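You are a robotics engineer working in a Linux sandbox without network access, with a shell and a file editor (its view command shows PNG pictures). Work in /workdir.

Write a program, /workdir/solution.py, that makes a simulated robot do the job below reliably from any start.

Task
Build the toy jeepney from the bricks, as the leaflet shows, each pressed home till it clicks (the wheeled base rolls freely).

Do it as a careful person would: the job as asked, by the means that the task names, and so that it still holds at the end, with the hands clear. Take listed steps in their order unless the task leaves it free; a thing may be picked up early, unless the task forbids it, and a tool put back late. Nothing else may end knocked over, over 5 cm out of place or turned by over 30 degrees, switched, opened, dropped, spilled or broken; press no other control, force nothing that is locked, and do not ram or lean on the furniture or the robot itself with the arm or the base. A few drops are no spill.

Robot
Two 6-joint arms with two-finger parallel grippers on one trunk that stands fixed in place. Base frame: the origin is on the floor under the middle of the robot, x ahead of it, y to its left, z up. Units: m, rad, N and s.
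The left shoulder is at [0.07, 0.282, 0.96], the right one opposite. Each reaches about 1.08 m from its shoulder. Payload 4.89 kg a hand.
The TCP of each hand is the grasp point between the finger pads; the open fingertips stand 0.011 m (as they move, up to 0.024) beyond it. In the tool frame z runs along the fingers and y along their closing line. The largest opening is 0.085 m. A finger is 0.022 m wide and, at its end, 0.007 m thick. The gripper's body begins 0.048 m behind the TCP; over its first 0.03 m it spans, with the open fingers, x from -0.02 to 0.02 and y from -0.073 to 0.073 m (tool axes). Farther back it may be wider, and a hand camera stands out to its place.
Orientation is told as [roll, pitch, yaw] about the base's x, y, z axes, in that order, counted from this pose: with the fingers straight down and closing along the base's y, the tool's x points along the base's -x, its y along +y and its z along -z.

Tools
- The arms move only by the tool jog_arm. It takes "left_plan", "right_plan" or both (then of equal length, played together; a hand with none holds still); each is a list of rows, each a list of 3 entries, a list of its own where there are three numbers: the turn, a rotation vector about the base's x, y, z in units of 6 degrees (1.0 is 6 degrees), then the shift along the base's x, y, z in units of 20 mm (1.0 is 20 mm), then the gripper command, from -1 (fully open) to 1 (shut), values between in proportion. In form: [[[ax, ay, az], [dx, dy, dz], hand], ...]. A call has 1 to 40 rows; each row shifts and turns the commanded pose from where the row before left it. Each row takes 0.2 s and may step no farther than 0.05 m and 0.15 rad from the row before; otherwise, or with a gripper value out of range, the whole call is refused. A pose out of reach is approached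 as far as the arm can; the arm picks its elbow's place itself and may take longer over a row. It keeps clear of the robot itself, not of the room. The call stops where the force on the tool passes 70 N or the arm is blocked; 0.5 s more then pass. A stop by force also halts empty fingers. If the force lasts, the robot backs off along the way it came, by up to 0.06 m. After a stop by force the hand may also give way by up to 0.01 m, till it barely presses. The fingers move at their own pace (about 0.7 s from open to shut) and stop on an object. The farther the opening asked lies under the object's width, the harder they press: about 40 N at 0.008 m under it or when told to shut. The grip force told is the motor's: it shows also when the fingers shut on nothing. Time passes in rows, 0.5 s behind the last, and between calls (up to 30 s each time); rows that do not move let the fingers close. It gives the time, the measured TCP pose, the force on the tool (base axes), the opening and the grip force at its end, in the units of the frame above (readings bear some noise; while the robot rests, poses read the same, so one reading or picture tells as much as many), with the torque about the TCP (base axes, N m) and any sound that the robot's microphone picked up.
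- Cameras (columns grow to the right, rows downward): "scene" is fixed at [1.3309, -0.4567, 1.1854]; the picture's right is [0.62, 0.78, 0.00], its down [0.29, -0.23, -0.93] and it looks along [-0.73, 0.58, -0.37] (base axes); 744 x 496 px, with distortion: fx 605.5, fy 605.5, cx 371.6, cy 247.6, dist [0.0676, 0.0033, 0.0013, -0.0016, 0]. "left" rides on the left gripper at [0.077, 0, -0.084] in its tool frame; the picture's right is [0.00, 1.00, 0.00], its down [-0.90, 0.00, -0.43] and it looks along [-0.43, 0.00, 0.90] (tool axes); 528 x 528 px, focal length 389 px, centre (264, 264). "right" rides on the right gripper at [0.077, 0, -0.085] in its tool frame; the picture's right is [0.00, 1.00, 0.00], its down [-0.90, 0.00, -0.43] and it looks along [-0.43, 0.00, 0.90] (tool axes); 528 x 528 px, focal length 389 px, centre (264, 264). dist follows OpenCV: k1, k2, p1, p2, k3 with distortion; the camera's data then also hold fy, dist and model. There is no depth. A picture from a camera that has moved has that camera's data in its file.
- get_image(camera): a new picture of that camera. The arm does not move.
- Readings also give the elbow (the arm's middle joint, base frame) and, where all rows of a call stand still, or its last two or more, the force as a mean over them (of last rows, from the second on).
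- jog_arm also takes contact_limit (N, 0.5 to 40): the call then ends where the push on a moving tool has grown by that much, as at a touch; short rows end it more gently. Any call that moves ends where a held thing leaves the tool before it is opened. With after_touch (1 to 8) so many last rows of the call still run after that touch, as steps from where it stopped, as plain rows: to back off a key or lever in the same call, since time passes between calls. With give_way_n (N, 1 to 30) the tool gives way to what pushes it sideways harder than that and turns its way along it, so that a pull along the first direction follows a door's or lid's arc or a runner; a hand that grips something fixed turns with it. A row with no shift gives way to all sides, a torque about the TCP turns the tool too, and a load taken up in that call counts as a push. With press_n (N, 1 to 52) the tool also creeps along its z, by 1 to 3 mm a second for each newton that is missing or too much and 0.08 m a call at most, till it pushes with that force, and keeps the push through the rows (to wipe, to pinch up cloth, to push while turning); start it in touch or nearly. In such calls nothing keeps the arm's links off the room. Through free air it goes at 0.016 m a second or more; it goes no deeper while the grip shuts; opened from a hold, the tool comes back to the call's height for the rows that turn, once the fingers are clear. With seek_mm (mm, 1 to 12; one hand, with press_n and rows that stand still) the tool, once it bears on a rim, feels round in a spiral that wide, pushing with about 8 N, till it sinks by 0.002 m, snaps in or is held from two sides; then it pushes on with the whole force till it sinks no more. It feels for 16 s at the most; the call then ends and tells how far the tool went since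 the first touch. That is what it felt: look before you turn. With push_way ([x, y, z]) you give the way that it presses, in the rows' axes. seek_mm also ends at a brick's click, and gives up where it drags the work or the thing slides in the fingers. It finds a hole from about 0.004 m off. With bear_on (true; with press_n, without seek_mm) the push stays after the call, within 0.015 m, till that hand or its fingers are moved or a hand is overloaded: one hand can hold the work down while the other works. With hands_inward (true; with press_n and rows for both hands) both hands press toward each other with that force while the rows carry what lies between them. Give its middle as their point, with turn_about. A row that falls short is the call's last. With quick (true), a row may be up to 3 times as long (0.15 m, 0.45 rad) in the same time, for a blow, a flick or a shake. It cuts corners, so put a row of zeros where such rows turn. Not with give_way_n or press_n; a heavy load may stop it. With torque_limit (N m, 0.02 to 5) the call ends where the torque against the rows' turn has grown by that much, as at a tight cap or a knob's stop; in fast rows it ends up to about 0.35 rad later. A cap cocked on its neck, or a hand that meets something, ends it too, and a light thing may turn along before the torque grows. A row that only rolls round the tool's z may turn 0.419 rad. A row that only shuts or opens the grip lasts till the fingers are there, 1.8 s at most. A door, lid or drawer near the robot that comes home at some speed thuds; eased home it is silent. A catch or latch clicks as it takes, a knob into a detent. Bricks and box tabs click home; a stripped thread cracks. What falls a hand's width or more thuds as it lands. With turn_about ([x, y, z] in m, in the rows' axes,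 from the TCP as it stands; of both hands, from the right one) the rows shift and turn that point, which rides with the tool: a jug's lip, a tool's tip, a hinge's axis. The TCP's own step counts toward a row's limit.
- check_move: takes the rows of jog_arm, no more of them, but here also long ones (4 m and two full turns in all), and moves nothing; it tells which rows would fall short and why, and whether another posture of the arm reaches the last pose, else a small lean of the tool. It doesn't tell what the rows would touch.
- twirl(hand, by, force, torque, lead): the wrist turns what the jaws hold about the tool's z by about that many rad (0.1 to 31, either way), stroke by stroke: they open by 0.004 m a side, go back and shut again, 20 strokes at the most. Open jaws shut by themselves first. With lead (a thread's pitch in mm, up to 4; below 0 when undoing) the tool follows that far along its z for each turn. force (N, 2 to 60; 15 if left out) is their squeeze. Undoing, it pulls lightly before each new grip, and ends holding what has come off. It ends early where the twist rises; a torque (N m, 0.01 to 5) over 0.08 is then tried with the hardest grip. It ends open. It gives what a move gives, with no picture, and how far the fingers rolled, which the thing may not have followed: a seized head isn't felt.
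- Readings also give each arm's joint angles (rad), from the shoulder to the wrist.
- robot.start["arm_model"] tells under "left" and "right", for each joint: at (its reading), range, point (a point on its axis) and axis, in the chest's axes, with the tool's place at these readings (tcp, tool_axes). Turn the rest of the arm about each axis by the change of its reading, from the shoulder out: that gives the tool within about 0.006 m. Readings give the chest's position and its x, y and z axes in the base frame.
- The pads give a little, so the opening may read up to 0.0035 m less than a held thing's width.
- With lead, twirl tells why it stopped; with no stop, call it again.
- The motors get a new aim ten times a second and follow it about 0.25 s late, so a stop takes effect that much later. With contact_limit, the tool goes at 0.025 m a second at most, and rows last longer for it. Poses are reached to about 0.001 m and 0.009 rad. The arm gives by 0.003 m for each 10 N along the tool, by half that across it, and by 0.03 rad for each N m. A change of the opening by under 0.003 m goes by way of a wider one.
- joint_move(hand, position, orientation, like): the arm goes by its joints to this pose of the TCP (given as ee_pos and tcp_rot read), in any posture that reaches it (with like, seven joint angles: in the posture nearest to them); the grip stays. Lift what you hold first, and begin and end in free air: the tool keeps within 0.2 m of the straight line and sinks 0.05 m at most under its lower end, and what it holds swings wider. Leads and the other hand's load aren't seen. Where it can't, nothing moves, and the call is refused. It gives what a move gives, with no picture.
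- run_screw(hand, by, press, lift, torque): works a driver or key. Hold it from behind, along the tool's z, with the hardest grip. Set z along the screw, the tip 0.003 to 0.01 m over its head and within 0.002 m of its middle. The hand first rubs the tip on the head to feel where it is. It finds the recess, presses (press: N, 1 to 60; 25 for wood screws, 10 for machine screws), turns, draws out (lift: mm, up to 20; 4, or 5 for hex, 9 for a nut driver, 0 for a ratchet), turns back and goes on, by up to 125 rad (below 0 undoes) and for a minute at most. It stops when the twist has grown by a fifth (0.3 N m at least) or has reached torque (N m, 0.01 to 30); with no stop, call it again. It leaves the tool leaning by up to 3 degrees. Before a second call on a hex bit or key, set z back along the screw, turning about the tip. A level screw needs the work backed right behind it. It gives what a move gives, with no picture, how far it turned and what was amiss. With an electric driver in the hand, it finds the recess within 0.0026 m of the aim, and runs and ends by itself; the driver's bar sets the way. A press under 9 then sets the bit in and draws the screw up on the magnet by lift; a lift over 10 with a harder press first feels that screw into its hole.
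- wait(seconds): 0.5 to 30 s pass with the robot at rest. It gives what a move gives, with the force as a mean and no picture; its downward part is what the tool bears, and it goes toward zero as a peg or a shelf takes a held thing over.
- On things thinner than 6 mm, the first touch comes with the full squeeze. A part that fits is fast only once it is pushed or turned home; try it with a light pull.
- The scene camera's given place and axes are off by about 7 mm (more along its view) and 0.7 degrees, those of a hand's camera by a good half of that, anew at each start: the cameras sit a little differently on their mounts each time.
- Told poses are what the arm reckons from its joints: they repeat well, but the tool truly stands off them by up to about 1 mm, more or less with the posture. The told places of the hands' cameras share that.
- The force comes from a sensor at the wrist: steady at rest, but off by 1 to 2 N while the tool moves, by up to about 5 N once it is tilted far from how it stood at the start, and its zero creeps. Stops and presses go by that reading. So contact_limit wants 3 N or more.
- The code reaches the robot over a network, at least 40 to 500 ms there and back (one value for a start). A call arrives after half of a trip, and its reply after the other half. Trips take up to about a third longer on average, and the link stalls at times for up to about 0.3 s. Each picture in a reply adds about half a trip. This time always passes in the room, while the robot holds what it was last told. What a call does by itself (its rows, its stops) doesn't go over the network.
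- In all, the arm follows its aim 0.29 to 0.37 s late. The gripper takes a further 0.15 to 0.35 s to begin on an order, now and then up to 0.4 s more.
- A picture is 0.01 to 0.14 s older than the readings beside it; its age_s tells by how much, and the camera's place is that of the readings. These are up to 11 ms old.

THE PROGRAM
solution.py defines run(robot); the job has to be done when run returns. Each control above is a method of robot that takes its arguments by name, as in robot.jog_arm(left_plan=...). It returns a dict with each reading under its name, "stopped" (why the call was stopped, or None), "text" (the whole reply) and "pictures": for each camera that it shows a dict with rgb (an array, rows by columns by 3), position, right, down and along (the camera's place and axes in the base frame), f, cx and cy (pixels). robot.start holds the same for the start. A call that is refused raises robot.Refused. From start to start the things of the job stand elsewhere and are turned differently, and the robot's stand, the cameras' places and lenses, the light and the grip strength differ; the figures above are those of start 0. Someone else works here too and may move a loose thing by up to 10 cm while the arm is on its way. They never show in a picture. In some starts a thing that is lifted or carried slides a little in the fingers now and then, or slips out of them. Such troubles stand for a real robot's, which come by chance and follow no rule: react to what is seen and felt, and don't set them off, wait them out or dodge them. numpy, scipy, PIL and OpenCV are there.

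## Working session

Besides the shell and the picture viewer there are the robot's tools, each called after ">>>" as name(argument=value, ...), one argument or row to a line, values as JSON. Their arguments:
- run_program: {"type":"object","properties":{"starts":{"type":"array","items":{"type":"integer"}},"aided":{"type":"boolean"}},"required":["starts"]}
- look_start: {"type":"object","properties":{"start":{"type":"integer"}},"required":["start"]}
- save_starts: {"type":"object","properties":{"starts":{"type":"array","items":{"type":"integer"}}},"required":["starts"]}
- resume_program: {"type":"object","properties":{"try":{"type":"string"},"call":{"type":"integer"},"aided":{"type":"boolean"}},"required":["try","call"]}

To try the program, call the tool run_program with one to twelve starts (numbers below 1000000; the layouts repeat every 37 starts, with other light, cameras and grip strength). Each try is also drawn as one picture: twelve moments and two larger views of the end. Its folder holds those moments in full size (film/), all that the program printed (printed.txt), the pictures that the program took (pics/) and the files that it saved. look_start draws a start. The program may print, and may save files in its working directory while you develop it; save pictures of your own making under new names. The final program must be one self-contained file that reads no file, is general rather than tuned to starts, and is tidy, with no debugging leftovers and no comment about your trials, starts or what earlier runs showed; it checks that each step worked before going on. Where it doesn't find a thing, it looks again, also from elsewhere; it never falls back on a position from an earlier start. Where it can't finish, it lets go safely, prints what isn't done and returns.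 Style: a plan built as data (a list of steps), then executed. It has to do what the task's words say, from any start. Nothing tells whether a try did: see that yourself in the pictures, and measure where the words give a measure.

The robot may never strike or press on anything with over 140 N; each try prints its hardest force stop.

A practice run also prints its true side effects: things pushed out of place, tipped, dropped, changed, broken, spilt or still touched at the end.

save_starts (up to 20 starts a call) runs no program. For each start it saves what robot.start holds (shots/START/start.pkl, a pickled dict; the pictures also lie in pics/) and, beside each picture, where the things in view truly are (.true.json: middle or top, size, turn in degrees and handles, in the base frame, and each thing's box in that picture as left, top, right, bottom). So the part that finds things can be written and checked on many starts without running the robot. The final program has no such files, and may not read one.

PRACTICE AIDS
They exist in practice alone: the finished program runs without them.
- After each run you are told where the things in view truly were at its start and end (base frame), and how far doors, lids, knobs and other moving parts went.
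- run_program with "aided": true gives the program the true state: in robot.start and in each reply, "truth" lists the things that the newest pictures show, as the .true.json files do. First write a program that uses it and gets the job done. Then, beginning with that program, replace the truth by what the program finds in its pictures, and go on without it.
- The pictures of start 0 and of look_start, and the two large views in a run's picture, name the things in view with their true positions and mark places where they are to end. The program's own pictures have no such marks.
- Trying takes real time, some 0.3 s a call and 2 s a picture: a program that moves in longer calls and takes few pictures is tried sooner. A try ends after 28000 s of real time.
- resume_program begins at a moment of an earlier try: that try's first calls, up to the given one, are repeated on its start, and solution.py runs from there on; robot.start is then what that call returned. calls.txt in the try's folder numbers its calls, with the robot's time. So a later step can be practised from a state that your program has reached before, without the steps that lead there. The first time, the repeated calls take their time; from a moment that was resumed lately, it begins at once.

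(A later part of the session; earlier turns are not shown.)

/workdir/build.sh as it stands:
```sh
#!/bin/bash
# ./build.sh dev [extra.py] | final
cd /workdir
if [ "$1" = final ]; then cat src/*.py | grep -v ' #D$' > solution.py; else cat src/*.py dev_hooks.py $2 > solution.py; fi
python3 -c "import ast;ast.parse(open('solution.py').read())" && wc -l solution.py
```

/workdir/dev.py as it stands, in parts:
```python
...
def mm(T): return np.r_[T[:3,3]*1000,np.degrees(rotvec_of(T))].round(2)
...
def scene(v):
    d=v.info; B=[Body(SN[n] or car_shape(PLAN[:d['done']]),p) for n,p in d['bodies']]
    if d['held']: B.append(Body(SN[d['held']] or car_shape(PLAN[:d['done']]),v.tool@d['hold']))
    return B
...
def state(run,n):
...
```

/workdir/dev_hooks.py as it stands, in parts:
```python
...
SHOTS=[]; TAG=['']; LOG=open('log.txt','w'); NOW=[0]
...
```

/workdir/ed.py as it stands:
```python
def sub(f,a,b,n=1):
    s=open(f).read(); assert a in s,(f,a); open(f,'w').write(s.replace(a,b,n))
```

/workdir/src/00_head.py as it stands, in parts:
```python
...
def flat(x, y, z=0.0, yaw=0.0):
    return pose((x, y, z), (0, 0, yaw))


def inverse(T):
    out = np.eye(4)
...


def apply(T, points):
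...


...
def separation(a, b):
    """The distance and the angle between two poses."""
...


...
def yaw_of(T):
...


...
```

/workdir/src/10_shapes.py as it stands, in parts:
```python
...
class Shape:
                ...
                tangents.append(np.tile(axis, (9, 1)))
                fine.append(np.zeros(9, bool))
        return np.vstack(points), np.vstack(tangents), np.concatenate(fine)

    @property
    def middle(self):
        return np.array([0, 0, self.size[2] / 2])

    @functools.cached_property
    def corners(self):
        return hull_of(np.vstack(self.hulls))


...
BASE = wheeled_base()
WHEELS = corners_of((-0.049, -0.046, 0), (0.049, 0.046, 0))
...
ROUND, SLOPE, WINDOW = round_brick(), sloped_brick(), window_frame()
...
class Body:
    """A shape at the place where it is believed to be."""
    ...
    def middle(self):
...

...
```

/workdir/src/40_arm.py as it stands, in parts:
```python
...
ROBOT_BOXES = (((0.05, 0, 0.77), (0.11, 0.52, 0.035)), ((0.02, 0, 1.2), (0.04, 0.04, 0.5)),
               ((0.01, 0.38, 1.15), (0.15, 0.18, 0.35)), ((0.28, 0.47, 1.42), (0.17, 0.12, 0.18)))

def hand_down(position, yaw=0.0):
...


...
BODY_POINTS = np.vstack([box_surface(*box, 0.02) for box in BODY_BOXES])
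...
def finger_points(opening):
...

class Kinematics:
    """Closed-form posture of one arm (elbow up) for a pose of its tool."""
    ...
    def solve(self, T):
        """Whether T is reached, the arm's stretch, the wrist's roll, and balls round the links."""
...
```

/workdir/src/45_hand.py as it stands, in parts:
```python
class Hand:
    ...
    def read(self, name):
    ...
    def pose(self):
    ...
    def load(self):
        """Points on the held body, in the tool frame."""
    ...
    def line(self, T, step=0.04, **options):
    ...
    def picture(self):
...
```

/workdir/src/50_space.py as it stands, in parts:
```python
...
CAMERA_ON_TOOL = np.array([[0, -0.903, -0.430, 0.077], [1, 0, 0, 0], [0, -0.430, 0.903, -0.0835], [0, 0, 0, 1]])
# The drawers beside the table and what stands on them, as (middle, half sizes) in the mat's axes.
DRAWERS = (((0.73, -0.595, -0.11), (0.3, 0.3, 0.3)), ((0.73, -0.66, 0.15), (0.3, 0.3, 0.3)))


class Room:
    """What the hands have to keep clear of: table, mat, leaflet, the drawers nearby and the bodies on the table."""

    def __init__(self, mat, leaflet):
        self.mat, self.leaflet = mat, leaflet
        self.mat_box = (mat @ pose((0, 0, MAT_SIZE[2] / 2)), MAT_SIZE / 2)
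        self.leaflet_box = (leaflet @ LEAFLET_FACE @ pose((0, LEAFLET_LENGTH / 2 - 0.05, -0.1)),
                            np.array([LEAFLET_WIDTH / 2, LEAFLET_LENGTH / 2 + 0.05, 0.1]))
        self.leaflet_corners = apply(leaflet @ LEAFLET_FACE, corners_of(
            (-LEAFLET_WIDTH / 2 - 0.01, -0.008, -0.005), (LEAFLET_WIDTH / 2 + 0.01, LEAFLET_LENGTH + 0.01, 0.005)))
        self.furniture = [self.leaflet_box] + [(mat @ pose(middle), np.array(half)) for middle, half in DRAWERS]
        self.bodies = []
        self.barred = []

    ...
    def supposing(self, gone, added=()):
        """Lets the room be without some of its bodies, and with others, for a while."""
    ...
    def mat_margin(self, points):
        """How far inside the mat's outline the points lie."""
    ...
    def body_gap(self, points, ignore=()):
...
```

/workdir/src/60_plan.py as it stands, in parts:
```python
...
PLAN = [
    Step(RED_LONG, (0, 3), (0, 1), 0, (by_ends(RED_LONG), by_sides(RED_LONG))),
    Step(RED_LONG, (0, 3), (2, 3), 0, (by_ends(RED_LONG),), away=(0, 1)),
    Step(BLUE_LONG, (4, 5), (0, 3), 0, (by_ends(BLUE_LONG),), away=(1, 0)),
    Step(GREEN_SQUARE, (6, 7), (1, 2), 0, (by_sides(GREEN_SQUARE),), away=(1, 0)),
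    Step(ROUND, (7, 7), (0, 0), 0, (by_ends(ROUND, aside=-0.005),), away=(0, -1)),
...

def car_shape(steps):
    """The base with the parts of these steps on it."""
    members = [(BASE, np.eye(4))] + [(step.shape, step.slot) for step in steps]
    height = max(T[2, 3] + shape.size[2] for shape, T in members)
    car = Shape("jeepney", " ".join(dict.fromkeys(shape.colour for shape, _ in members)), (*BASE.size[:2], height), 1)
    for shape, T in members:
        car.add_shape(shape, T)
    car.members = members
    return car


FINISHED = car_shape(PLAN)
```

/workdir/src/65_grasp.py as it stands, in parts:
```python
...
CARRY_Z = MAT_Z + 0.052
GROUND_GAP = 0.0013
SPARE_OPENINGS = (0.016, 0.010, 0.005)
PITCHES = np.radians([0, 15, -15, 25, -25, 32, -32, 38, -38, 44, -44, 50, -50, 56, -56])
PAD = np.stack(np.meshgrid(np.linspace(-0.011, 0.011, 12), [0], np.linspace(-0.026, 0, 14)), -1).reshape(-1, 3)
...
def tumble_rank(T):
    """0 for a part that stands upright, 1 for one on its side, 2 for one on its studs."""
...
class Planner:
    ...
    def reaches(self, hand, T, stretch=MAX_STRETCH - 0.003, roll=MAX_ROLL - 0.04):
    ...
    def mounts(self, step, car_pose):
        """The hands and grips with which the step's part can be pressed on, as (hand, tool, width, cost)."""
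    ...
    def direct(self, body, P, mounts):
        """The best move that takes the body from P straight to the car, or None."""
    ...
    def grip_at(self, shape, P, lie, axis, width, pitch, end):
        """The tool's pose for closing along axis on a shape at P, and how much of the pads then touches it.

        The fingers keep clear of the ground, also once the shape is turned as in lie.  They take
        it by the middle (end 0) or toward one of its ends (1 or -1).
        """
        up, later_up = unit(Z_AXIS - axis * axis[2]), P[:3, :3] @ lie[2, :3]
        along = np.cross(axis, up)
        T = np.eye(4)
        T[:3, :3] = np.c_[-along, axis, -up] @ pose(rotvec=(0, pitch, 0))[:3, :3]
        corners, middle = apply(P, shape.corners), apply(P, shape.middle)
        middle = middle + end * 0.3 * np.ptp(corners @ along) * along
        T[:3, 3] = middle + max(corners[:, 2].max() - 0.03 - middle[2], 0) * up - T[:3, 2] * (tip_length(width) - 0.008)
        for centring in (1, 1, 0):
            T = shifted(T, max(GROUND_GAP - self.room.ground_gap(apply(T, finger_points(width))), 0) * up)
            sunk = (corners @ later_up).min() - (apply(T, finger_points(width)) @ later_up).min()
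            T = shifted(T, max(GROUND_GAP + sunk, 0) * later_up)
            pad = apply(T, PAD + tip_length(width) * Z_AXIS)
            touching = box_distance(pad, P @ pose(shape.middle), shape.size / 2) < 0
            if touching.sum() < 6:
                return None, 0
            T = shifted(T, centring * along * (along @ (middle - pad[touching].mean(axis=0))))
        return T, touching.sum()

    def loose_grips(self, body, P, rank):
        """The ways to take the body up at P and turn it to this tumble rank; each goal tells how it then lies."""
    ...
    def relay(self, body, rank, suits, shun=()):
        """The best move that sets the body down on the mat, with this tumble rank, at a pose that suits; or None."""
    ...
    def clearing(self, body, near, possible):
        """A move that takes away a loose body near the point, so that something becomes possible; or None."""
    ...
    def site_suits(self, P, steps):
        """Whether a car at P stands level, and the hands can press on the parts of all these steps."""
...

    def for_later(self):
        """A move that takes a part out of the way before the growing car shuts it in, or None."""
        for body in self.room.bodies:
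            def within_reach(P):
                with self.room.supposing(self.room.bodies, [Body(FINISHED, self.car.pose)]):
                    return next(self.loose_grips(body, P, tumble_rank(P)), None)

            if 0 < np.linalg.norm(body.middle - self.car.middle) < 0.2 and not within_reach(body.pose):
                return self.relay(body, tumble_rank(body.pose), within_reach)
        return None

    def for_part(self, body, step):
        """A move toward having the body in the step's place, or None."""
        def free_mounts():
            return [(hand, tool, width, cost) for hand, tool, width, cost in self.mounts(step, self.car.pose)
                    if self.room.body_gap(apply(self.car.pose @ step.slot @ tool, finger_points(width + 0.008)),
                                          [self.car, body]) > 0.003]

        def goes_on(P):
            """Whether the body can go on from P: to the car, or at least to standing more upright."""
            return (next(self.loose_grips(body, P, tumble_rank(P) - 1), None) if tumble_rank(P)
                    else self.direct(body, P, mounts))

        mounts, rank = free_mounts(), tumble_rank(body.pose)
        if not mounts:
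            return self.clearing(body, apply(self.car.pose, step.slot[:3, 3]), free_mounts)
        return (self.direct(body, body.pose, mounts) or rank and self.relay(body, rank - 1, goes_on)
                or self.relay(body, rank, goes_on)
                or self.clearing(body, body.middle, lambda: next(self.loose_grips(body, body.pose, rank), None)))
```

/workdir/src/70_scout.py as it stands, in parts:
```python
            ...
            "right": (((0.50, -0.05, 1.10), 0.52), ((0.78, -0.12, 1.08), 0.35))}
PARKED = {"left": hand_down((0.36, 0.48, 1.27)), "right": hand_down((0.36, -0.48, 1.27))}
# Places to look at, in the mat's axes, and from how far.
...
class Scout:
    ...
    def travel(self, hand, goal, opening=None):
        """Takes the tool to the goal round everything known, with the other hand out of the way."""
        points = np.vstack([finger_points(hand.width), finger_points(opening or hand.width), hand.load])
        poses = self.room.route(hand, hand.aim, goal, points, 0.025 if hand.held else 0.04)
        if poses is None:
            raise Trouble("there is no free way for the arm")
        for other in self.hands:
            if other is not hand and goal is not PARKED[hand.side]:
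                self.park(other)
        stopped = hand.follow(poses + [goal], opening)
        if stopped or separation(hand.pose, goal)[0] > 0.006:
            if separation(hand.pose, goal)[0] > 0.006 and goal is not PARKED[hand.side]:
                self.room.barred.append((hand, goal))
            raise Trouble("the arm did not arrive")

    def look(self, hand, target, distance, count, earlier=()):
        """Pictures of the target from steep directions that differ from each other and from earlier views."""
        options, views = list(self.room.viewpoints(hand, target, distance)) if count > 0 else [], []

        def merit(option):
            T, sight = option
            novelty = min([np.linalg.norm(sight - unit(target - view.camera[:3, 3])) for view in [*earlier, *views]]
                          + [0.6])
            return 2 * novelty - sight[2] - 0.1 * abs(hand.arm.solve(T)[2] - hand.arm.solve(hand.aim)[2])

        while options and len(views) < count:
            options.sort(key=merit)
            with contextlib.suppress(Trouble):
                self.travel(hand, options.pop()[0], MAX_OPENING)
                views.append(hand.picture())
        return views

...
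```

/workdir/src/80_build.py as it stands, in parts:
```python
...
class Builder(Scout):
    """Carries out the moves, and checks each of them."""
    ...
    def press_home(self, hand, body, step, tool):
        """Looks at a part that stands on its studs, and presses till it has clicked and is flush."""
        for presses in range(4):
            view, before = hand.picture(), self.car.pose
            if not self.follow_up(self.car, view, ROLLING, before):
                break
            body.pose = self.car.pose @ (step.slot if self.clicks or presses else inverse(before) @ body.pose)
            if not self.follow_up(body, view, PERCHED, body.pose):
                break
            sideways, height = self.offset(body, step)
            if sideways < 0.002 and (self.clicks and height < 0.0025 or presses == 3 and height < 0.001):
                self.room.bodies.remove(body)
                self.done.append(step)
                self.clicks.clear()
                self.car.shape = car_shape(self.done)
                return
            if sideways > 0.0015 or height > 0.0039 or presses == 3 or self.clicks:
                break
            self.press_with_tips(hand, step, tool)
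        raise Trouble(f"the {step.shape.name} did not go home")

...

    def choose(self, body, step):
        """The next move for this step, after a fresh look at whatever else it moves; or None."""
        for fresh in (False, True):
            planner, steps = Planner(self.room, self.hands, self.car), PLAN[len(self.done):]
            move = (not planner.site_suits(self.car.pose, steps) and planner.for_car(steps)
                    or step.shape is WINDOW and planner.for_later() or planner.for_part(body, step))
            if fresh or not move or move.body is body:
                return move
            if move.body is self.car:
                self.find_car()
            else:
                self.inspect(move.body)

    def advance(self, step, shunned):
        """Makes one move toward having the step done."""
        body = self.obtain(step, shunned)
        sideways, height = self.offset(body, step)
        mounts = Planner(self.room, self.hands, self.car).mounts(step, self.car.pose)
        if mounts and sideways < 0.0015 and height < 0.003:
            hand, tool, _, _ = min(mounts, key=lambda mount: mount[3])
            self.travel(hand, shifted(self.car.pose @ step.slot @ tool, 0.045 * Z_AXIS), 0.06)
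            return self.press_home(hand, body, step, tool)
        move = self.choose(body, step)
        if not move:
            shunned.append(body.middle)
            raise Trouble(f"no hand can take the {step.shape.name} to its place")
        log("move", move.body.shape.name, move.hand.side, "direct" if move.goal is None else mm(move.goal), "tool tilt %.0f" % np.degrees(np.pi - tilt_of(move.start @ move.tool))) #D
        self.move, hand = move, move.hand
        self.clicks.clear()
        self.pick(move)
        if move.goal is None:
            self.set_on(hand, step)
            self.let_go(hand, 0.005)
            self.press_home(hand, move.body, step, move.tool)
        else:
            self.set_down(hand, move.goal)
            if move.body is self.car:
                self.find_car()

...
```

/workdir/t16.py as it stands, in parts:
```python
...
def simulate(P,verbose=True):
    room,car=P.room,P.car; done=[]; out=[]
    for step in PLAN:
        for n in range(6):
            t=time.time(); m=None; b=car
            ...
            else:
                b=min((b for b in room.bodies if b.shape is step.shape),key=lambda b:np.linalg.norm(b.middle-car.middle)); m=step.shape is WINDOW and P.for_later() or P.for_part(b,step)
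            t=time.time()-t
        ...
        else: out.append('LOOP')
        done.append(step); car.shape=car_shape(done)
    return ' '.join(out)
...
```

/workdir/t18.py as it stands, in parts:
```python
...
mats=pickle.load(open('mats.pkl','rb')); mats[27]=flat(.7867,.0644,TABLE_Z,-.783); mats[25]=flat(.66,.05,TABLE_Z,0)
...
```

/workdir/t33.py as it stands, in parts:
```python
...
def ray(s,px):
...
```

View /workdir/runs/019_start0/film.png

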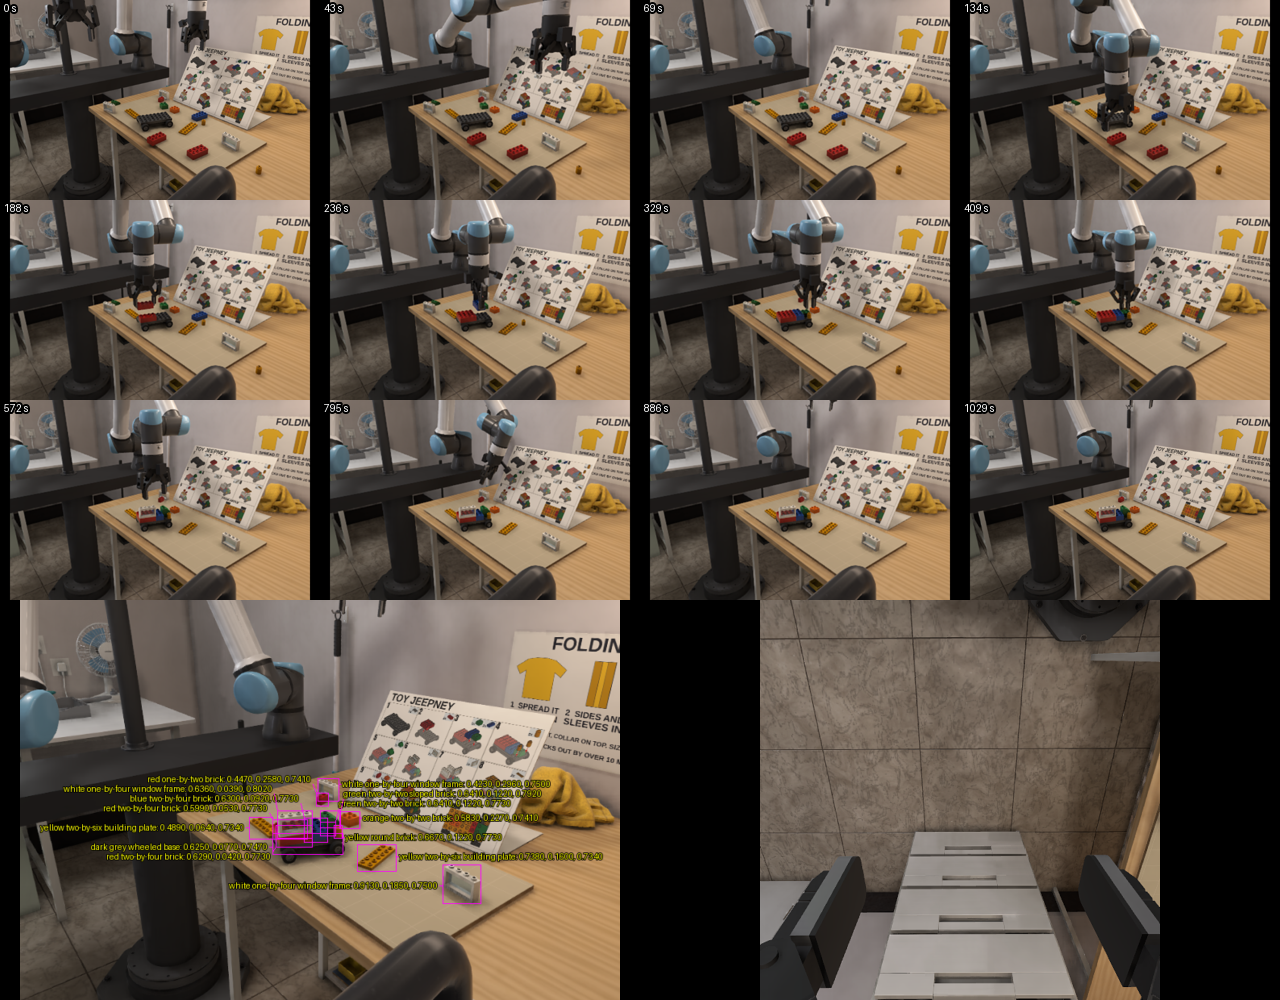

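```bash
cd /workdir && cat >> t33.py <<'E'
print('wall')
for s,px,z in ((3,(457,185),.72),(3,(0,295),.72),(22,(377,178),.72),(22,(0,275),.72),(3,(733,243),.72),(22,(640,225),.72),(0,(195,265),.72),(0,(400,212),.72),(17,(188,270),.72),(17,(380,200),.72),(17,(270,235),.0)):
    e,d=ray(s,px); p=e+d*(z-e[2])/d[2]; print(s,px,p.round(3),apply(inverse(mats[s]),p).round(3))
st=pickle.load(open('shots/0/start.pkl','rb')); K=Kinematics(st,'left')
for p in ((.36,.48,1.27),(.4,.42,1.15),(.45,.44,1.22)):
    b=K.solve(hand_down(p))[3]; print(p,'max y',(b[:,1]+b[:,3]).max().round(3),b[[0,4,9,14]].round(2).tolist())
for s in range(37): print(s,mats[s][:2,3].round(2),np.degrees(yaw_of(mats[s])).round(),'axis in mat',apply(inverse(mats[s]),K.origin).round(2)[:2],end='; ')
E
python3 t33.py | sed -n '/wall/,$p'; grep -n "PARKED =" runs/017_start0/*.py 2>/dev/null; ls runs/017_start0 | head -20
```

```text
wall
3 (457, 185) [1.507 0.612 0.72 ] [0.848 0.568 0.   ]
3 (0, 295) [0.276 0.546 0.72 ] [-0.383  0.499  0.   ]
22 (377, 178) [1.612 0.684 0.72 ] [0.899 0.638 0.   ]
22 (0, 275) [0.463 0.671 0.72 ] [-0.251  0.622  0.   ]
3 (733, 243) [ 1.483 -0.156  0.72 ] [ 0.826 -0.2    0.   ]
22 (640, 225) [ 1.575 -0.152  0.72 ] [ 0.863 -0.199  0.   ]
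0 (195, 265) [ 0.26  -0.049  0.72 ] [-0.405 -0.192  0.   ]
0 (400, 212) [0.256 0.482 0.72 ] [-0.406  0.339  0.   ]
17 (188, 270) [0.448 0.245 0.72 ] [-0.378 -0.203  0.   ]
17 (380, 200) [0.791 0.592 0.72 ] [-0.393  0.285  0.   ]
17 (270, 235) [0.283 1.984 0.   ] [-1.753  0.876 -0.72 ]
(0.36, 0.48, 1.27) max y 0.581 [[-0.03, 0.35, 1.38, 0.06], [0.2, 0.53, 1.51, 0.06], [0.28, 0.42, 1.51, 0.06], [0.36, 0.48, 1.51, 0.06]]
(0.4, 0.42, 1.15) max y 0.559 [[-0.03, 0.38, 1.36, 0.06], [0.26, 0.5, 1.39, 0.06], [0.31, 0.38, 1.39, 0.06], [0.4, 0.42, 1.39, 0.06]]
(0.45, 0.44, 1.22) max y 0.579 [[0.03, 0.41, 1.39, 0.06], [0.31, 0.52, 1.46, 0.06], [0.36, 0.4, 1.46, 0.06], [0.45, 0.44, 1.46, 0.06]]
0 [0.66 0.15] 0.0 axis in mat [-0.6   0.28]; 1 [0.67 0.05] 0.0 axis in mat [-0.6   0.37]; 2 [ 0.72 -0.01] -45.0 axis in mat [-0.77 -0.16]; 3 [0.66 0.05] -0.0 axis in mat [-0.6   0.37]; 4 [0.67 0.08] 1.0 axis in mat [-0.6   0.35]; 5 [0.71 0.15] -0.0 axis in mat [-0.65  0.27]; 6 [0.67 0.15] -0.0 axis in mat [-0.61  0.27]; 7 [0.62 0.07] -1.0 axis in mat [-0.57  0.34]; 8 [0.65 0.05] 0.0 axis in mat [-0.59  0.37]; 9 [0.73 0.1 ] -0.0 axis in mat [-0.67  0.32]; 10 [0.68 0.05] -0.0 axis in mat [-0.62  0.37]; 11 [0.64 0.1 ] -1.0 axis in mat [-0.58  0.31]; 12 [ 0.72 -0.02] -45.0 axis in mat [-0.77 -0.16]; 13 [ 0.78 -0.01] -46.0 axis in mat [-0.81 -0.22]; 14 [0.76 0.1 ] -0.0 axis in mat [-0.7   0.32]; 15 [ 0.71 -0.08] -45.0 axis in mat [-0.82 -0.1 ]; 16 [0.72 0.08] 1.0 axis in mat [-0.66  0.36]; 17 [0.86 0.11] -46.0 axis in mat [-0.77 -0.36]; 18 [0.72 0.1 ] -0.0 axis in mat [-0.66  0.32]; 19 [ 0.64 -0.07] -45.0 axis in mat [-0.76 -0.05]; 20 [ 0.71 -0.08] -45.0 axis in mat [-0.82 -0.1 ]; 21 [ 0.65 -0.08] -45.0 axis in mat [-0.77 -0.06]; 22 [0.71 0.05] -0.0 axis in mat [-0.65  0.37]; 23 [ 0.72 -0.01] -45.0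 axis in mat [-0.77 -0.16]; 24 [ 0.72 -0.02] -45.0 axis in mat [-0.78 -0.16]; 25 [0.66 0.05] 0.0 axis in mat [-0.6   0.37]; 26 [0.67 0.05] -0.0 axis in mat [-0.61  0.37]; 27 [0.79 0.06] -45.0 axis in mat [-0.77 -0.26]; 28 [0.69 0.15] -0.0 axis in mat [-0.63  0.27]; 29 [0.66 0.05] -0.0 axis in mat [-0.6   0.37]; 30 [ 0.78 -0.01] -45.0 axis in mat [-0.82 -0.2 ]; 31 [0.66 0.05] -0.0 axis in mat [-0.6   0.37]; 32 [0.73 0.05] 0.0 axis in mat [-0.67  0.37]; 33 [ 0.72 -0.02] -43.0 axis in mat [-0.78 -0.13]; 34 [0.79 0.07] -46.0 axis in mat [-0.76 -0.28]; 35 [0.65 0.1 ] 0.0 axis in mat [-0.59  0.33]; 36 [0.68 0.1 ] 0.0 axis in mat [-0.62  0.32]; 1496:PARKED = {"left": hand_down((0.40, 0.45, 1.12)), "right": hand_down((0.40, -0.45, 1.12))}
calls.txt
data.pkl
film
film.png
log.txt
pics
printed.txt
room.pkl
solution.py
```

```bash
cd /workdir && cat > dev_e4.py <<'E'

def run(robot):
    B=Builder(robot); L,R=B.hands
    L.line(hand_down((0.40,0.45,1.12)))
    R.line(hand_down((0.6,-0.2,1.15)))
    for k,(yaw,p) in enumerate(((0.6,1.25),(1.1,1.25),(1.6,1.15),(-0.3,1.1),(-1.0,1.1))):
        pos=np.array([0.45,-0.25,1.3])+0.25*np.array([np.cos(yaw),np.sin(yaw),0])
        T=hand_down(pos,yaw)@pose(rotvec=(0,-p,0))
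        print(k,R.arm.solve(T)[:3],R.line(T)); R.picture()
    pickle.dump(SHOTS,open('data.pkl','wb'))
E
./build.sh dev dev_e4.py
```

```text
2084 solution.py
```

>>> run_program(
  starts=[0],
  aided=true,
)

```text
start 0: the program ran to its end; ended at 19 s after 12 calls; force stops 0; side effects: none; picture: runs/020_start0/film.png
truly, at the start (base frame, m): dark grey wheeled base middle [0.624, 0.081, 0.747], turned 71.0 degrees; red two-by-four brick middle [0.731, 0.01, 0.741], turned 92.0 degrees; red two-by-four brick middle [0.878, 0.062, 0.741], turned -94.0 degrees; blue two-by-four brick middle [0.699, 0.265, 0.741], turned -92.0 degrees; green two-by-two brick middle [0.519, 0.217, 0.741], turned -17.0 degrees; yellow round brick middle [0.749, 0.234, 0.741], turned -106.0 degrees; yellow round brick middle [1.042, 0.145, 0.732], turned 131.0 degrees; green two-by-two sloped brick middle [0.322, 0.073, 0.732], turned 105.0 degrees; white one-by-four window frame middle [0.913, 0.185, 0.75], turned 175.0 degrees; white one-by-four window frame middle [0.397, 0.0, 0.75], turned 13.0 degrees; white one-by-four window frame middle [0.423, 0.296, 0.75], turned -179.0 degrees; yellow two-by-six building plate middle [0.489, 0.064, 0.734], turned -5.0 degrees; yellow two-by-six building plate middle [0.738, 0.16, 0.734], turned 106.0 degrees; orange two-by-two brick middle [0.583, 0.227, 0.741], turned 90.0 degrees; red one-by-two brick middle [0.447, 0.258, 0.741], turned 108.0 degrees; jeepney leaflet middle [0.664, 0.431, 0.853], turned 2.0 degrees
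truly, at the end (base frame, m): dark grey wheeled base middle [0.624, 0.081, 0.747], turned 71.0 degrees; red two-by-four brick middle [0.731, 0.01, 0.741], turned 92.0 degrees; red two-by-four brick middle [0.878, 0.062, 0.741], turned -94.0 degrees; blue two-by-four brick middle [0.699, 0.265, 0.741], turned -92.0 degrees; green two-by-two brick middle [0.519, 0.217, 0.741], turned -17.0 degrees; yellow round brick middle [0.749, 0.234, 0.741], turned -106.0 degrees; yellow round brick middle [1.042, 0.145, 0.732], turned 131.0 degrees; green two-by-two sloped brick middle [0.322, 0.073, 0.732], turned 105.0 degrees; white one-by-four window frame middle [0.913, 0.185, 0.75], turned 175.0 degrees; white one-by-four window frame middle [0.397, 0.0, 0.75], turned 13.0 degrees; white one-by-four window frame middle [0.423, 0.296, 0.75], turned -179.0 degrees; yellow two-by-six building plate middle [0.489, 0.064, 0.734], turned -5.0 degrees; yellow two-by-six building plate middle [0.738, 0.16, 0.734], turned 106.0 degrees; orange two-by-two brick middle [0.583, 0.227, 0.741], turned 90.0 degrees; red one-by-two brick middle [0.447, 0.258, 0.741], turned 108.0 degrees; jeepney leaflet middle [0.664, 0.431, 0.853], turned 2.0 degrees
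truly, parts that move: toy wheel turns from 0 (shut) to 360 (open) degrees: -0 at the start, -0 to -0 on the way, -0 at the end
0 (np.True_, np.float64(0.5060213573736386), np.float64(-0.1649424914892663)) None
1 (np.True_, np.float64(0.4958638839600156), np.float64(-0.4295416407067039)) None
2 (np.False_, np.float64(0.5207348292754702), np.float64(-1.2557821619866663)) None
3 (np.True_, np.float64(0.5277066705957546), np.float64(0.16946466047627712)) None
4 (np.True_, np.float64(0.5093708736585195), np.float64(0.6335437764233359)) None
```

```bash
cd /workdir && python3 - <<'E'
import cv2,numpy as np,glob
r=sorted(glob.glob('runs/*_start0'))[-1]; fs=sorted(glob.glob(r+'/pics/*right.png')); print(fs)
ims=[cv2.imread(f) for f in fs][-5:]; ims+= [ims[0]*0]*(6-len(ims))
cv2.imwrite('/tmp/z.png',np.vstack([np.hstack(ims[i:i+3]) for i in (0,3)]))
E
```

```text
['runs/020_start0/pics/000_right.png', 'runs/020_start0/pics/005_right.png', 'runs/020_start0/pics/007_right.png', 'runs/020_start0/pics/009_right.png', 'runs/020_start0/pics/012_right.png', 'runs/020_start0/pics/014_right.png']
```

View /tmp/z.png

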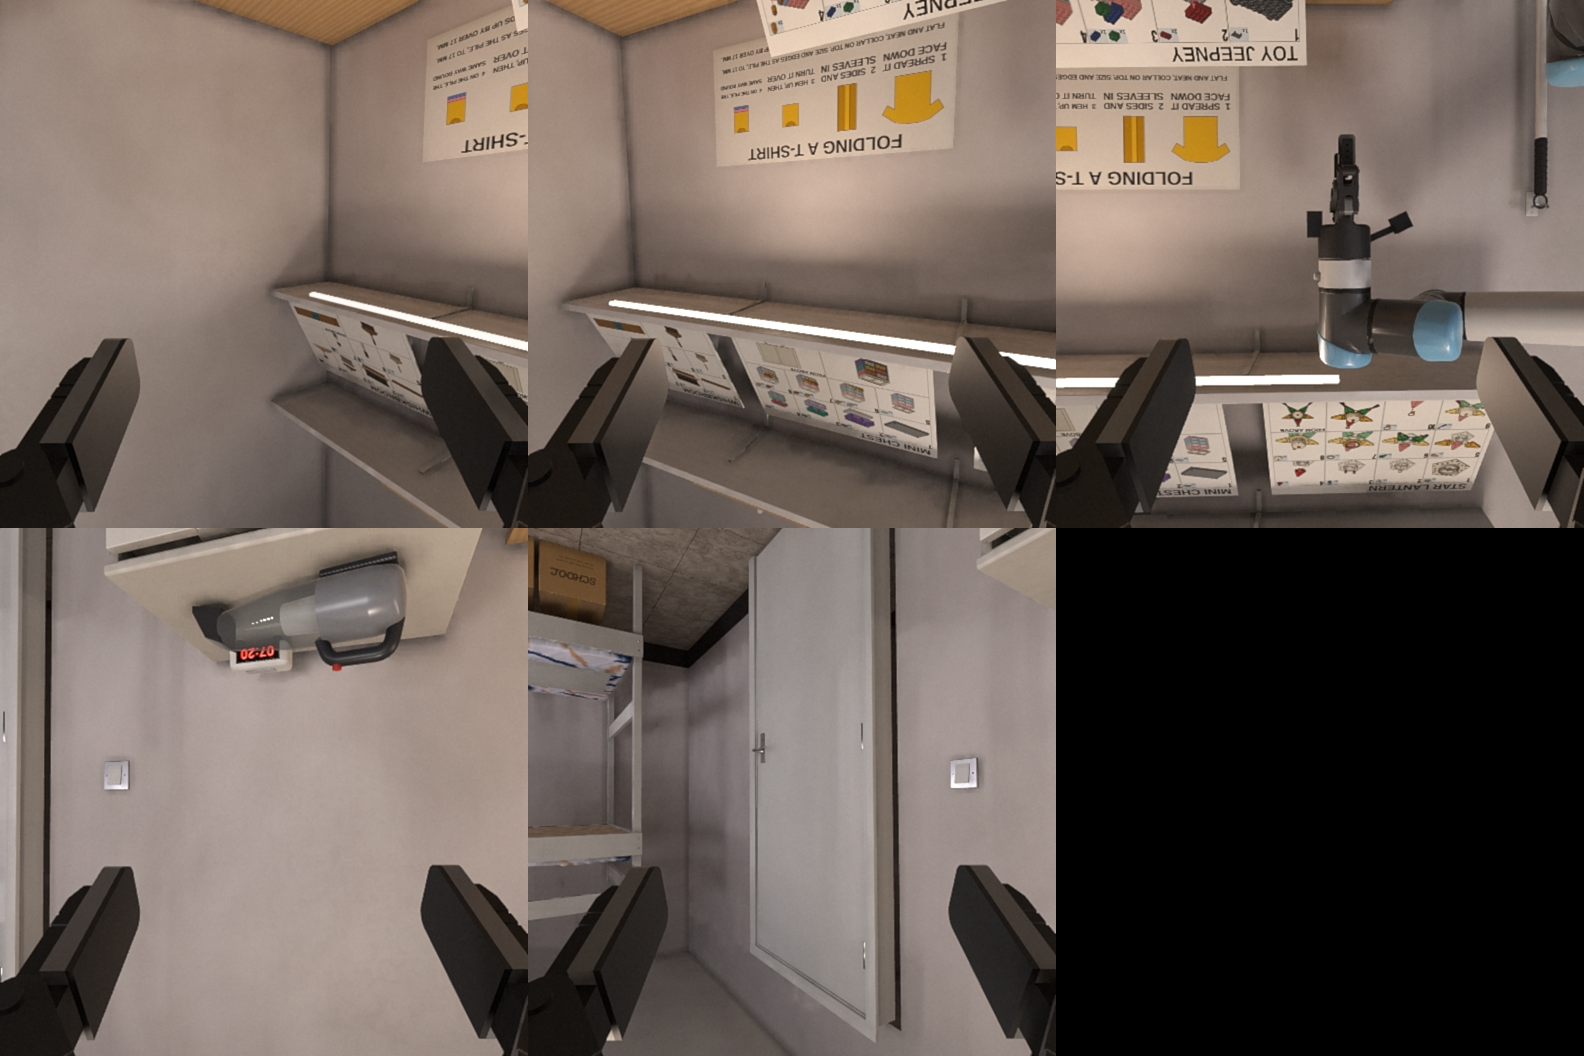

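```bash
cd /workdir && cat > t35.py <<'E'
import pickle,numpy as np
D=pickle.load(open('runs/020_start0/data.pkl','rb'))
def ray(k,px):
    p=D[k]['pic']; return np.array(p['position']),np.array(p['right'])*(px[0]-264)/p['f']+np.array(p['down'])*(px[1]-264)/p['f']+np.array(p['along'])
def tri(*a):
    A=np.zeros((3,3));b=np.zeros(3)
    for k,px in a:
        e,d=ray(k,px); d/=np.linalg.norm(d); M=np.eye(3)-np.outer(d,d); A+=M; b+=M@e
    return np.linalg.solve(A,b).round(3)
def onz(k,px,ax,v):
    e,d=ray(k,px); return (e+d*(v-e[ax])/d[ax]).round(3)
print('table corner',onz(0,(331,45),2,.72),onz(1,(95,37),2,.72),onz(2,(330,3),2,.72))
W=onz(1,(95,37),2,.72)[1]
print('shelf back',onz(0,(330,281),1,W),onz(1,(106,288),1,W),onz(2,(200,352),1,W),onz(2,(20,353),1,W))
z=onz(1,(106,288),1,W)[2]
print('front',onz(0,(272,291),2,z),onz(1,(33,305),2,z),onz(1,(520,365),2,z),onz(2,(20,400),2,z),onz(2,(400,393),2,z))
print('tri',tri((0,(272,291)),(1,(33,305))),tri((1,(437,300)),(2,(200,330))))
print('bracket foot',onz(2,(200,330),1,W),onz(1,(437,299),1,W),onz(1,(238,283),1,W))
print('lamp end',onz(2,(283,380),2,z-.015))
print('drawers',onz(3,(106,44),2,.9),onz(3,(445,106),2,.9),onz(3,(220,134),2,.9))
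E
python3 t35.py
```

```text
table corner [1.519 0.741 0.72 ] [1.525 0.754 0.72 ] [0.276 0.738 0.72 ]
shelf back [1.518 0.754 1.473] [1.535 0.754 1.483] [0.56  0.754 1.479] [0.952 0.754 1.478]
front [1.531 0.521 1.483] [1.511 0.497 1.483] [0.425 0.575 1.483] [0.796 0.487 1.483] [0.209 0.499 1.483]
tri [1.406 0.431 1.456] [0.553 0.703 1.419]
bracket foot [0.56  0.754 1.43 ] [0.555 0.754 1.426] [1.038 0.754 1.429]
lamp end [0.394 0.522 1.468]
drawers [ 1.095 -0.716  0.9  ] [ 1.508 -0.163  0.9  ] [ 1.519 -0.704  0.9  ]
```

```bash
cd /workdir && python3 - <<'E'
exec(open('ed.py').read())
sub('src/50_space.py',"""# The drawers beside the table and what stands on them, as (middle, half sizes) in the mat's axes.
DRAWERS = (((0.73, -0.595, -0.11), (0.3, 0.3, 0.3)), ((0.73, -0.66, 0.15), (0.3, 0.3, 0.3)))
""","""# The drawers beside the table, what stands on them, the wall and its shelf: (middle, half sizes) in the mat's axes.
FURNITURE = (((0.73, -0.595, -0.11), (0.3, 0.3, 0.3)), ((0.73, -0.66, 0.15), (0.3, 0.3, 0.3)),
             ((0, 0.79, 0.5), (1.5, 0.2, 1.0)), ((0.1, 0.52, 0.935), (0.9, 0.2, 0.2)))
""")
sub('src/50_space.py',"for middle, half in DRAWERS]","for middle, half in FURNITURE]")
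sub('src/50_space.py',"the drawers nearby and the bodies","the furniture nearby and the bodies")
sub('src/70_scout.py','''hand_down((0.36, 0.48, 1.27)), "right": hand_down((0.36, -0.48, 1.27))''','''hand_down((0.40, 0.45, 1.12)), "right": hand_down((0.40, -0.45, 1.12))''')
sub('src/40_arm.py',"((0.01, 0.38, 1.15), (0.15, 0.18, 0.35)), ((0.28, 0.47, 1.42), (0.17, 0.12, 0.18)))","((0.01, 0.38, 1.15), (0.15, 0.18, 0.35)), ((0.2, 0.46, 1.37), (0.2, 0.13, 0.08)),\n               ((0.38, 0.45, 1.27), (0.09, 0.085, 0.17)))")
sub('src/70_scout.py',"""        while options and len(views) < count:
            options.sort(key=merit)
""","""        barred = len(self.room.barred)
        while options and len(views) < count and len(self.room.barred) < barred + 2:
            options.sort(key=merit)
""")
sub('src/70_scout.py',"""            if separation(hand.pose, goal)[0] > 0.006 and goal is not PARKED[hand.side]:
                self.room.barred.append((hand, goal))
""","""            if separation(hand.pose, goal)[0] > 0.006:
                self.room.barred.append((hand, goal))
""")
E
cat > t36.py <<'E'
exec(open('dev.py').read())
run=sys.argv[1]; n=int(sys.argv[2]); P,done=state(run,n); step=PLAN[done]; room=P.room
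print('done',done,'car',mm(P.car.pose)); 
for b in room.bodies: print(b.shape.name,b.middle.round(3),'yaw %.0f'%np.degrees(yaw_of(b.pose)))
print('site',P.site_suits(P.car.pose,PLAN[done:]),room.mat_margin(apply(P.car.pose,WHEELS)).round(3))
M=P.mounts(step,P.car.pose); print([(h.side,w,round(c,2)) for h,t,w,c in M])
b=[b for b in room.bodies if b.shape is step.shape][0]
print('direct',P.direct(b,b.pose,M)); print('loose',len(list(P.loose_grips(b,b.pose,0))))
for h,tool,w,c in M:
  for k in range(b.shape.turns):
    T=b.pose@flat(0,0,0,2*np.pi*k/b.shape.turns)@tool
    print(h.side,k,h.arm.solve(T)[:3],P.reaches(h,T),'body %.4f finger %.4f'%(room.body_gap(apply(T,BODY_POINTS)),room.body_gap(apply(T,finger_points(w+.005)),[b])))
E
./build.sh dev; python3 t36.py runs/019_start19 141 | cut -c1-200 | head -40
```

```text
2077 solution.py
done 12 car [650.63 -53.43 729.68   0.14  -0.13  49.19]
red one-by-two brick [ 0.432 -0.089  0.738] yaw 14
orange two-by-two brick [0.721 0.    0.739] yaw -3
jeepney [ 0.651 -0.054  0.778] yaw 49
site True [0.134 0.134 0.128 0.128 0.088 0.088 0.094 0.094]
[('left', np.float64(0.0315), np.float64(0.66)), ('left', np.float64(0.0315), np.float64(0.66)), ('left', np.float64(0.0315), np.float64(1.66)), ('right', np.float64(0.0315), np.float64(0.57)), ('righ
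direct None
loose 0
left 0 (np.True_, np.float64(0.6730084158650392), np.float64(-0.34744248824929364)) False body 0.0046 finger -0.0066
left 1 (np.True_, np.float64(0.6730084158650395), np.float64(-1.91823881504419)) False body -0.0050 finger -0.0066
left 2 (np.True_, np.float64(0.6730084158650395), np.float64(2.7941501653404996)) False body 0.0046 finger -0.0066
left 3 (np.True_, np.float64(0.6730084158650393), np.float64(1.2233538385456033)) False body -0.0050 finger -0.0066
left 0 (np.True_, np.float64(0.6730084158650395), np.float64(2.7941501653404996)) False body 0.0046 finger -0.0066
left 1 (np.True_, np.float64(0.6730084158650393), np.float64(1.2233538385456035)) False body -0.0050 finger -0.0066
left 2 (np.True_, np.float64(0.6730084158650392), np.float64(-0.3474424882492934)) False body 0.0046 finger -0.0066
left 3 (np.True_, np.float64(0.6730084158650395), np.float64(-1.9182388150441898)) False body -0.0050 finger -0.0066
left 0 (np.True_, np.float64(0.6730084158650393), np.float64(1.2233538385456033)) False body -0.0050 finger -0.0066
left 1 (np.True_, np.float64(0.6730084158650392), np.float64(-0.34744248824929314)) False body 0.0046 finger -0.0066
left 2 (np.True_, np.float64(0.6730084158650395), np.float64(-1.9182388150441898)) False body -0.0050 finger -0.0066
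left 3 (np.True_, np.float64(0.6730084158650395), np.float64(2.7941501653405)) False body 0.0046 finger -0.0066
right 0 (np.True_, np.float64(0.672841859858086), np.float64(0.44069335709900953)) False body 0.0046 finger -0.0066
right 1 (np.True_, np.float64(0.672841859858086), np.float64(-1.130102969695887)) False body -0.0050 finger -0.0066
right 2 (np.True_, np.float64(0.672841859858086), np.float64(-2.7008992964907836)) False body 0.0046 finger -0.0066
right 3 (np.True_, np.float64(0.6728418598580861), np.float64(2.011489683893906)) False body -0.0050 finger -0.0066
right 0 (np.True_, np.float64(0.672841859858086), np.float64(-2.7008992964907836)) False body 0.0046 finger -0.0066
right 1 (np.True_, np.float64(0.6728418598580861), np.float64(2.0114896838939065)) False body -0.0050 finger -0.0066
right 2 (np.True_, np.float64(0.672841859858086), np.float64(0.44069335709900975)) False body 0.0046 finger -0.0066
right 3 (np.True_, np.float64(0.672841859858086), np.float64(-1.1301029696958869)) False body -0.0050 finger -0.0066
right 0 (np.True_, np.float64(0.672841859858086), np.float64(-1.130102969695887)) False body -0.0050 finger -0.0066
right 1 (np.True_, np.float64(0.672841859858086), np.float64(-2.7008992964907836)) False body 0.0046 finger -0.0066
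right 2 (np.True_, np.float64(0.6728418598580861), np.float64(2.0114896838939065)) False body -0.0050 finger -0.0066
right 3 (np.True_, np.float64(0.672841859858086), np.float64(0.4406933570990099)) False body 0.0046 finger -0.0066
right 0 (np.True_, np.float64(0.6728418598580861), np.float64(2.011489683893906)) False body -0.0050 finger -0.0066
right 1 (np.True_, np.float64(0.672841859858086), np.float64(0.4406933570990099)) False body 0.0046 finger -0.0066
right 2 (np.True_, np.float64(0.672841859858086), np.float64(-1.1301029696958869)) False body -0.0050 finger -0.0066
right 3 (np.True_, np.float64(0.672841859858086), np.float64(-2.7008992964907836)) False body 0.0046 finger -0.0066
```

```bash
cd /workdir && python3 - <<'E'
exec(open('ed.py').read())
f='src/65_grasp.py'
sub(f,'''    def for_later(self):
        """A move that takes a part out of the way before the growing car shuts it in, or None."""
        for body in self.room.bodies:
            def within_reach(P):
                with self.room.supposing(self.room.bodies, [Body(FINISHED, self.car.pose)]):
                    return next(self.loose_grips(body, P, tumble_rank(P)), None)

            if 0 < np.linalg.norm(body.middle - self.car.middle) < 0.2 and not within_reach(body.pose):
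                return self.relay(body, tumble_rank(body.pose), within_reach)
        return None

    def for_part(self, body, step):
        """A move toward having the body in the step's place, or None."""
''','''    def can_take(self, body, P, gone=(), added=()):
        """Whether a hand could take the body up at P, if the room were without some bodies and with others."""
        with self.room.supposing(gone, added):
            return next(self.loose_grips(body, P, tumble_rank(P)), None) is not None

    def for_later(self, due):
        """A move that takes a part out of the way before the car, which grows and creeps, shuts it in; or None."""
        for body in self.room.bodies:
            if body not in (due, self.car) and np.linalg.norm(body.middle - self.car.middle) < 0.2:
                grown = car_shape(max(k for k, step in enumerate(PLAN) if step.shape.colour == body.shape.colour))
                cars = [Body(grown, self.car.pose @ flat(creep, 0)) for creep in (-CREEP, CREEP)]

                def within_reach(P):
                    return self.can_take(body, P, self.room.bodies, cars)

                move = not within_reach(body.pose) and self.relay(body, tumble_rank(body.pose), within_reach)
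                if move:
                    return move
        return None

    def for_part(self, body, steps):
        """A move toward having the body in the place of the first of these steps, or None."""
        step = steps[0]

''')
sub(f,'''                or self.clearing(body, body.middle, lambda: next(self.loose_grips(body, body.pose, rank), None)))
''','''                or self.clearing(body, body.middle, lambda: self.can_take(body, body.pose))
                or not self.can_take(body, body.pose) and self.relay(self.car, 0, frees_it))
''')
sub(f,'''        mounts, rank = free_mounts(), tumble_rank(body.pose)
''','''        def frees_it(P):
            return self.site_suits(P, steps) and self.can_take(body, body.pose, [self.car], [Body(self.car.shape, P)])

        mounts, rank = free_mounts(), tumble_rank(body.pose)
''')
sub(f,"GROUND_GAP = 0.0013\n","GROUND_GAP = 0.0013\nCREEP = 0.012\n")
sub(f,"max(corners[:, 2].max() - 0.03 - middle[2], 0)","max(corners[:, 2].max() - 0.045 - middle[2], 0)")
f='src/60_plan.py'
sub(f,'''def car_shape(steps):
    """The base with the parts of these steps on it."""
    members = [(BASE, np.eye(4))] + [(step.shape, step.slot) for step in steps]''','''@functools.cache
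def car_shape(count):
    """The base with the parts of the first so many steps on it."""
    members = [(BASE, np.eye(4))] + [(step.shape, step.slot) for step in PLAN[:count]]''')
sub(f,'''FINISHED = car_shape(PLAN)

''','')
f='src/80_build.py'
sub(f,"car_shape(self.done)","car_shape(len(self.done))")
sub(f,"or step.shape is WINDOW and planner.for_later() or planner.for_part(body, step))","or planner.for_later(body) or planner.for_part(body, steps))")
sub(f,"def choose(self, body, step):","def choose(self, body):")
sub(f,'"""The next move for this step, after','"""The next move toward having the body on the car, after')
sub(f,"self.choose(body, step)","self.choose(body)")
sub('t16.py',"m=step.shape is WINDOW and P.for_later() or P.for_part(b,step)","m=P.for_later(b) or P.for_part(b,PLAN[len(done):])")
sub('t16.py',"car_shape(done)","car_shape(len(done))")
E
grep -n "car_shape\|FINISHED" src/*.py dev.py t23.py t26.py | cut -c1-150; sed -i "s/car_shape(PLAN\[:d\['done'\]\])/car_shape(d['done'])/" dev.py; tail -c 300 src/60_plan.py | cat -A | tail -5
```

```text
src/60_plan.py:81:def car_shape(count):
src/65_grasp.py:220:                grown = car_shape(max(k for k, step in enumerate(PLAN) if step.shape.colour == body.shape.colour))
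src/80_build.py:193:                self.car.shape = car_shape(len(self.done))
dev.py:102:    d=v.info; B=[Body(SN[n] or car_shape(PLAN[:d['done']]),p) for n,p in d['bodies']]
dev.py:103:    if d['held']: B.append(Body(SN[d['held']] or car_shape(PLAN[:d['done']]),v.tool@d['hold']))
dev.py:117:    room=Room(R['mat'],R['leaflet']); room.bodies=[Body(SN[nm] or car_shape(PLAN[:d['done']]),p) for nm,p in d['bodies']]
t23.py:6:    B=[Body(SN[nm] or car_shape(PLAN[:d['done']]),p) for nm,p in d['bodies']]
    car.members = members$
    return car$
$
$
$
```

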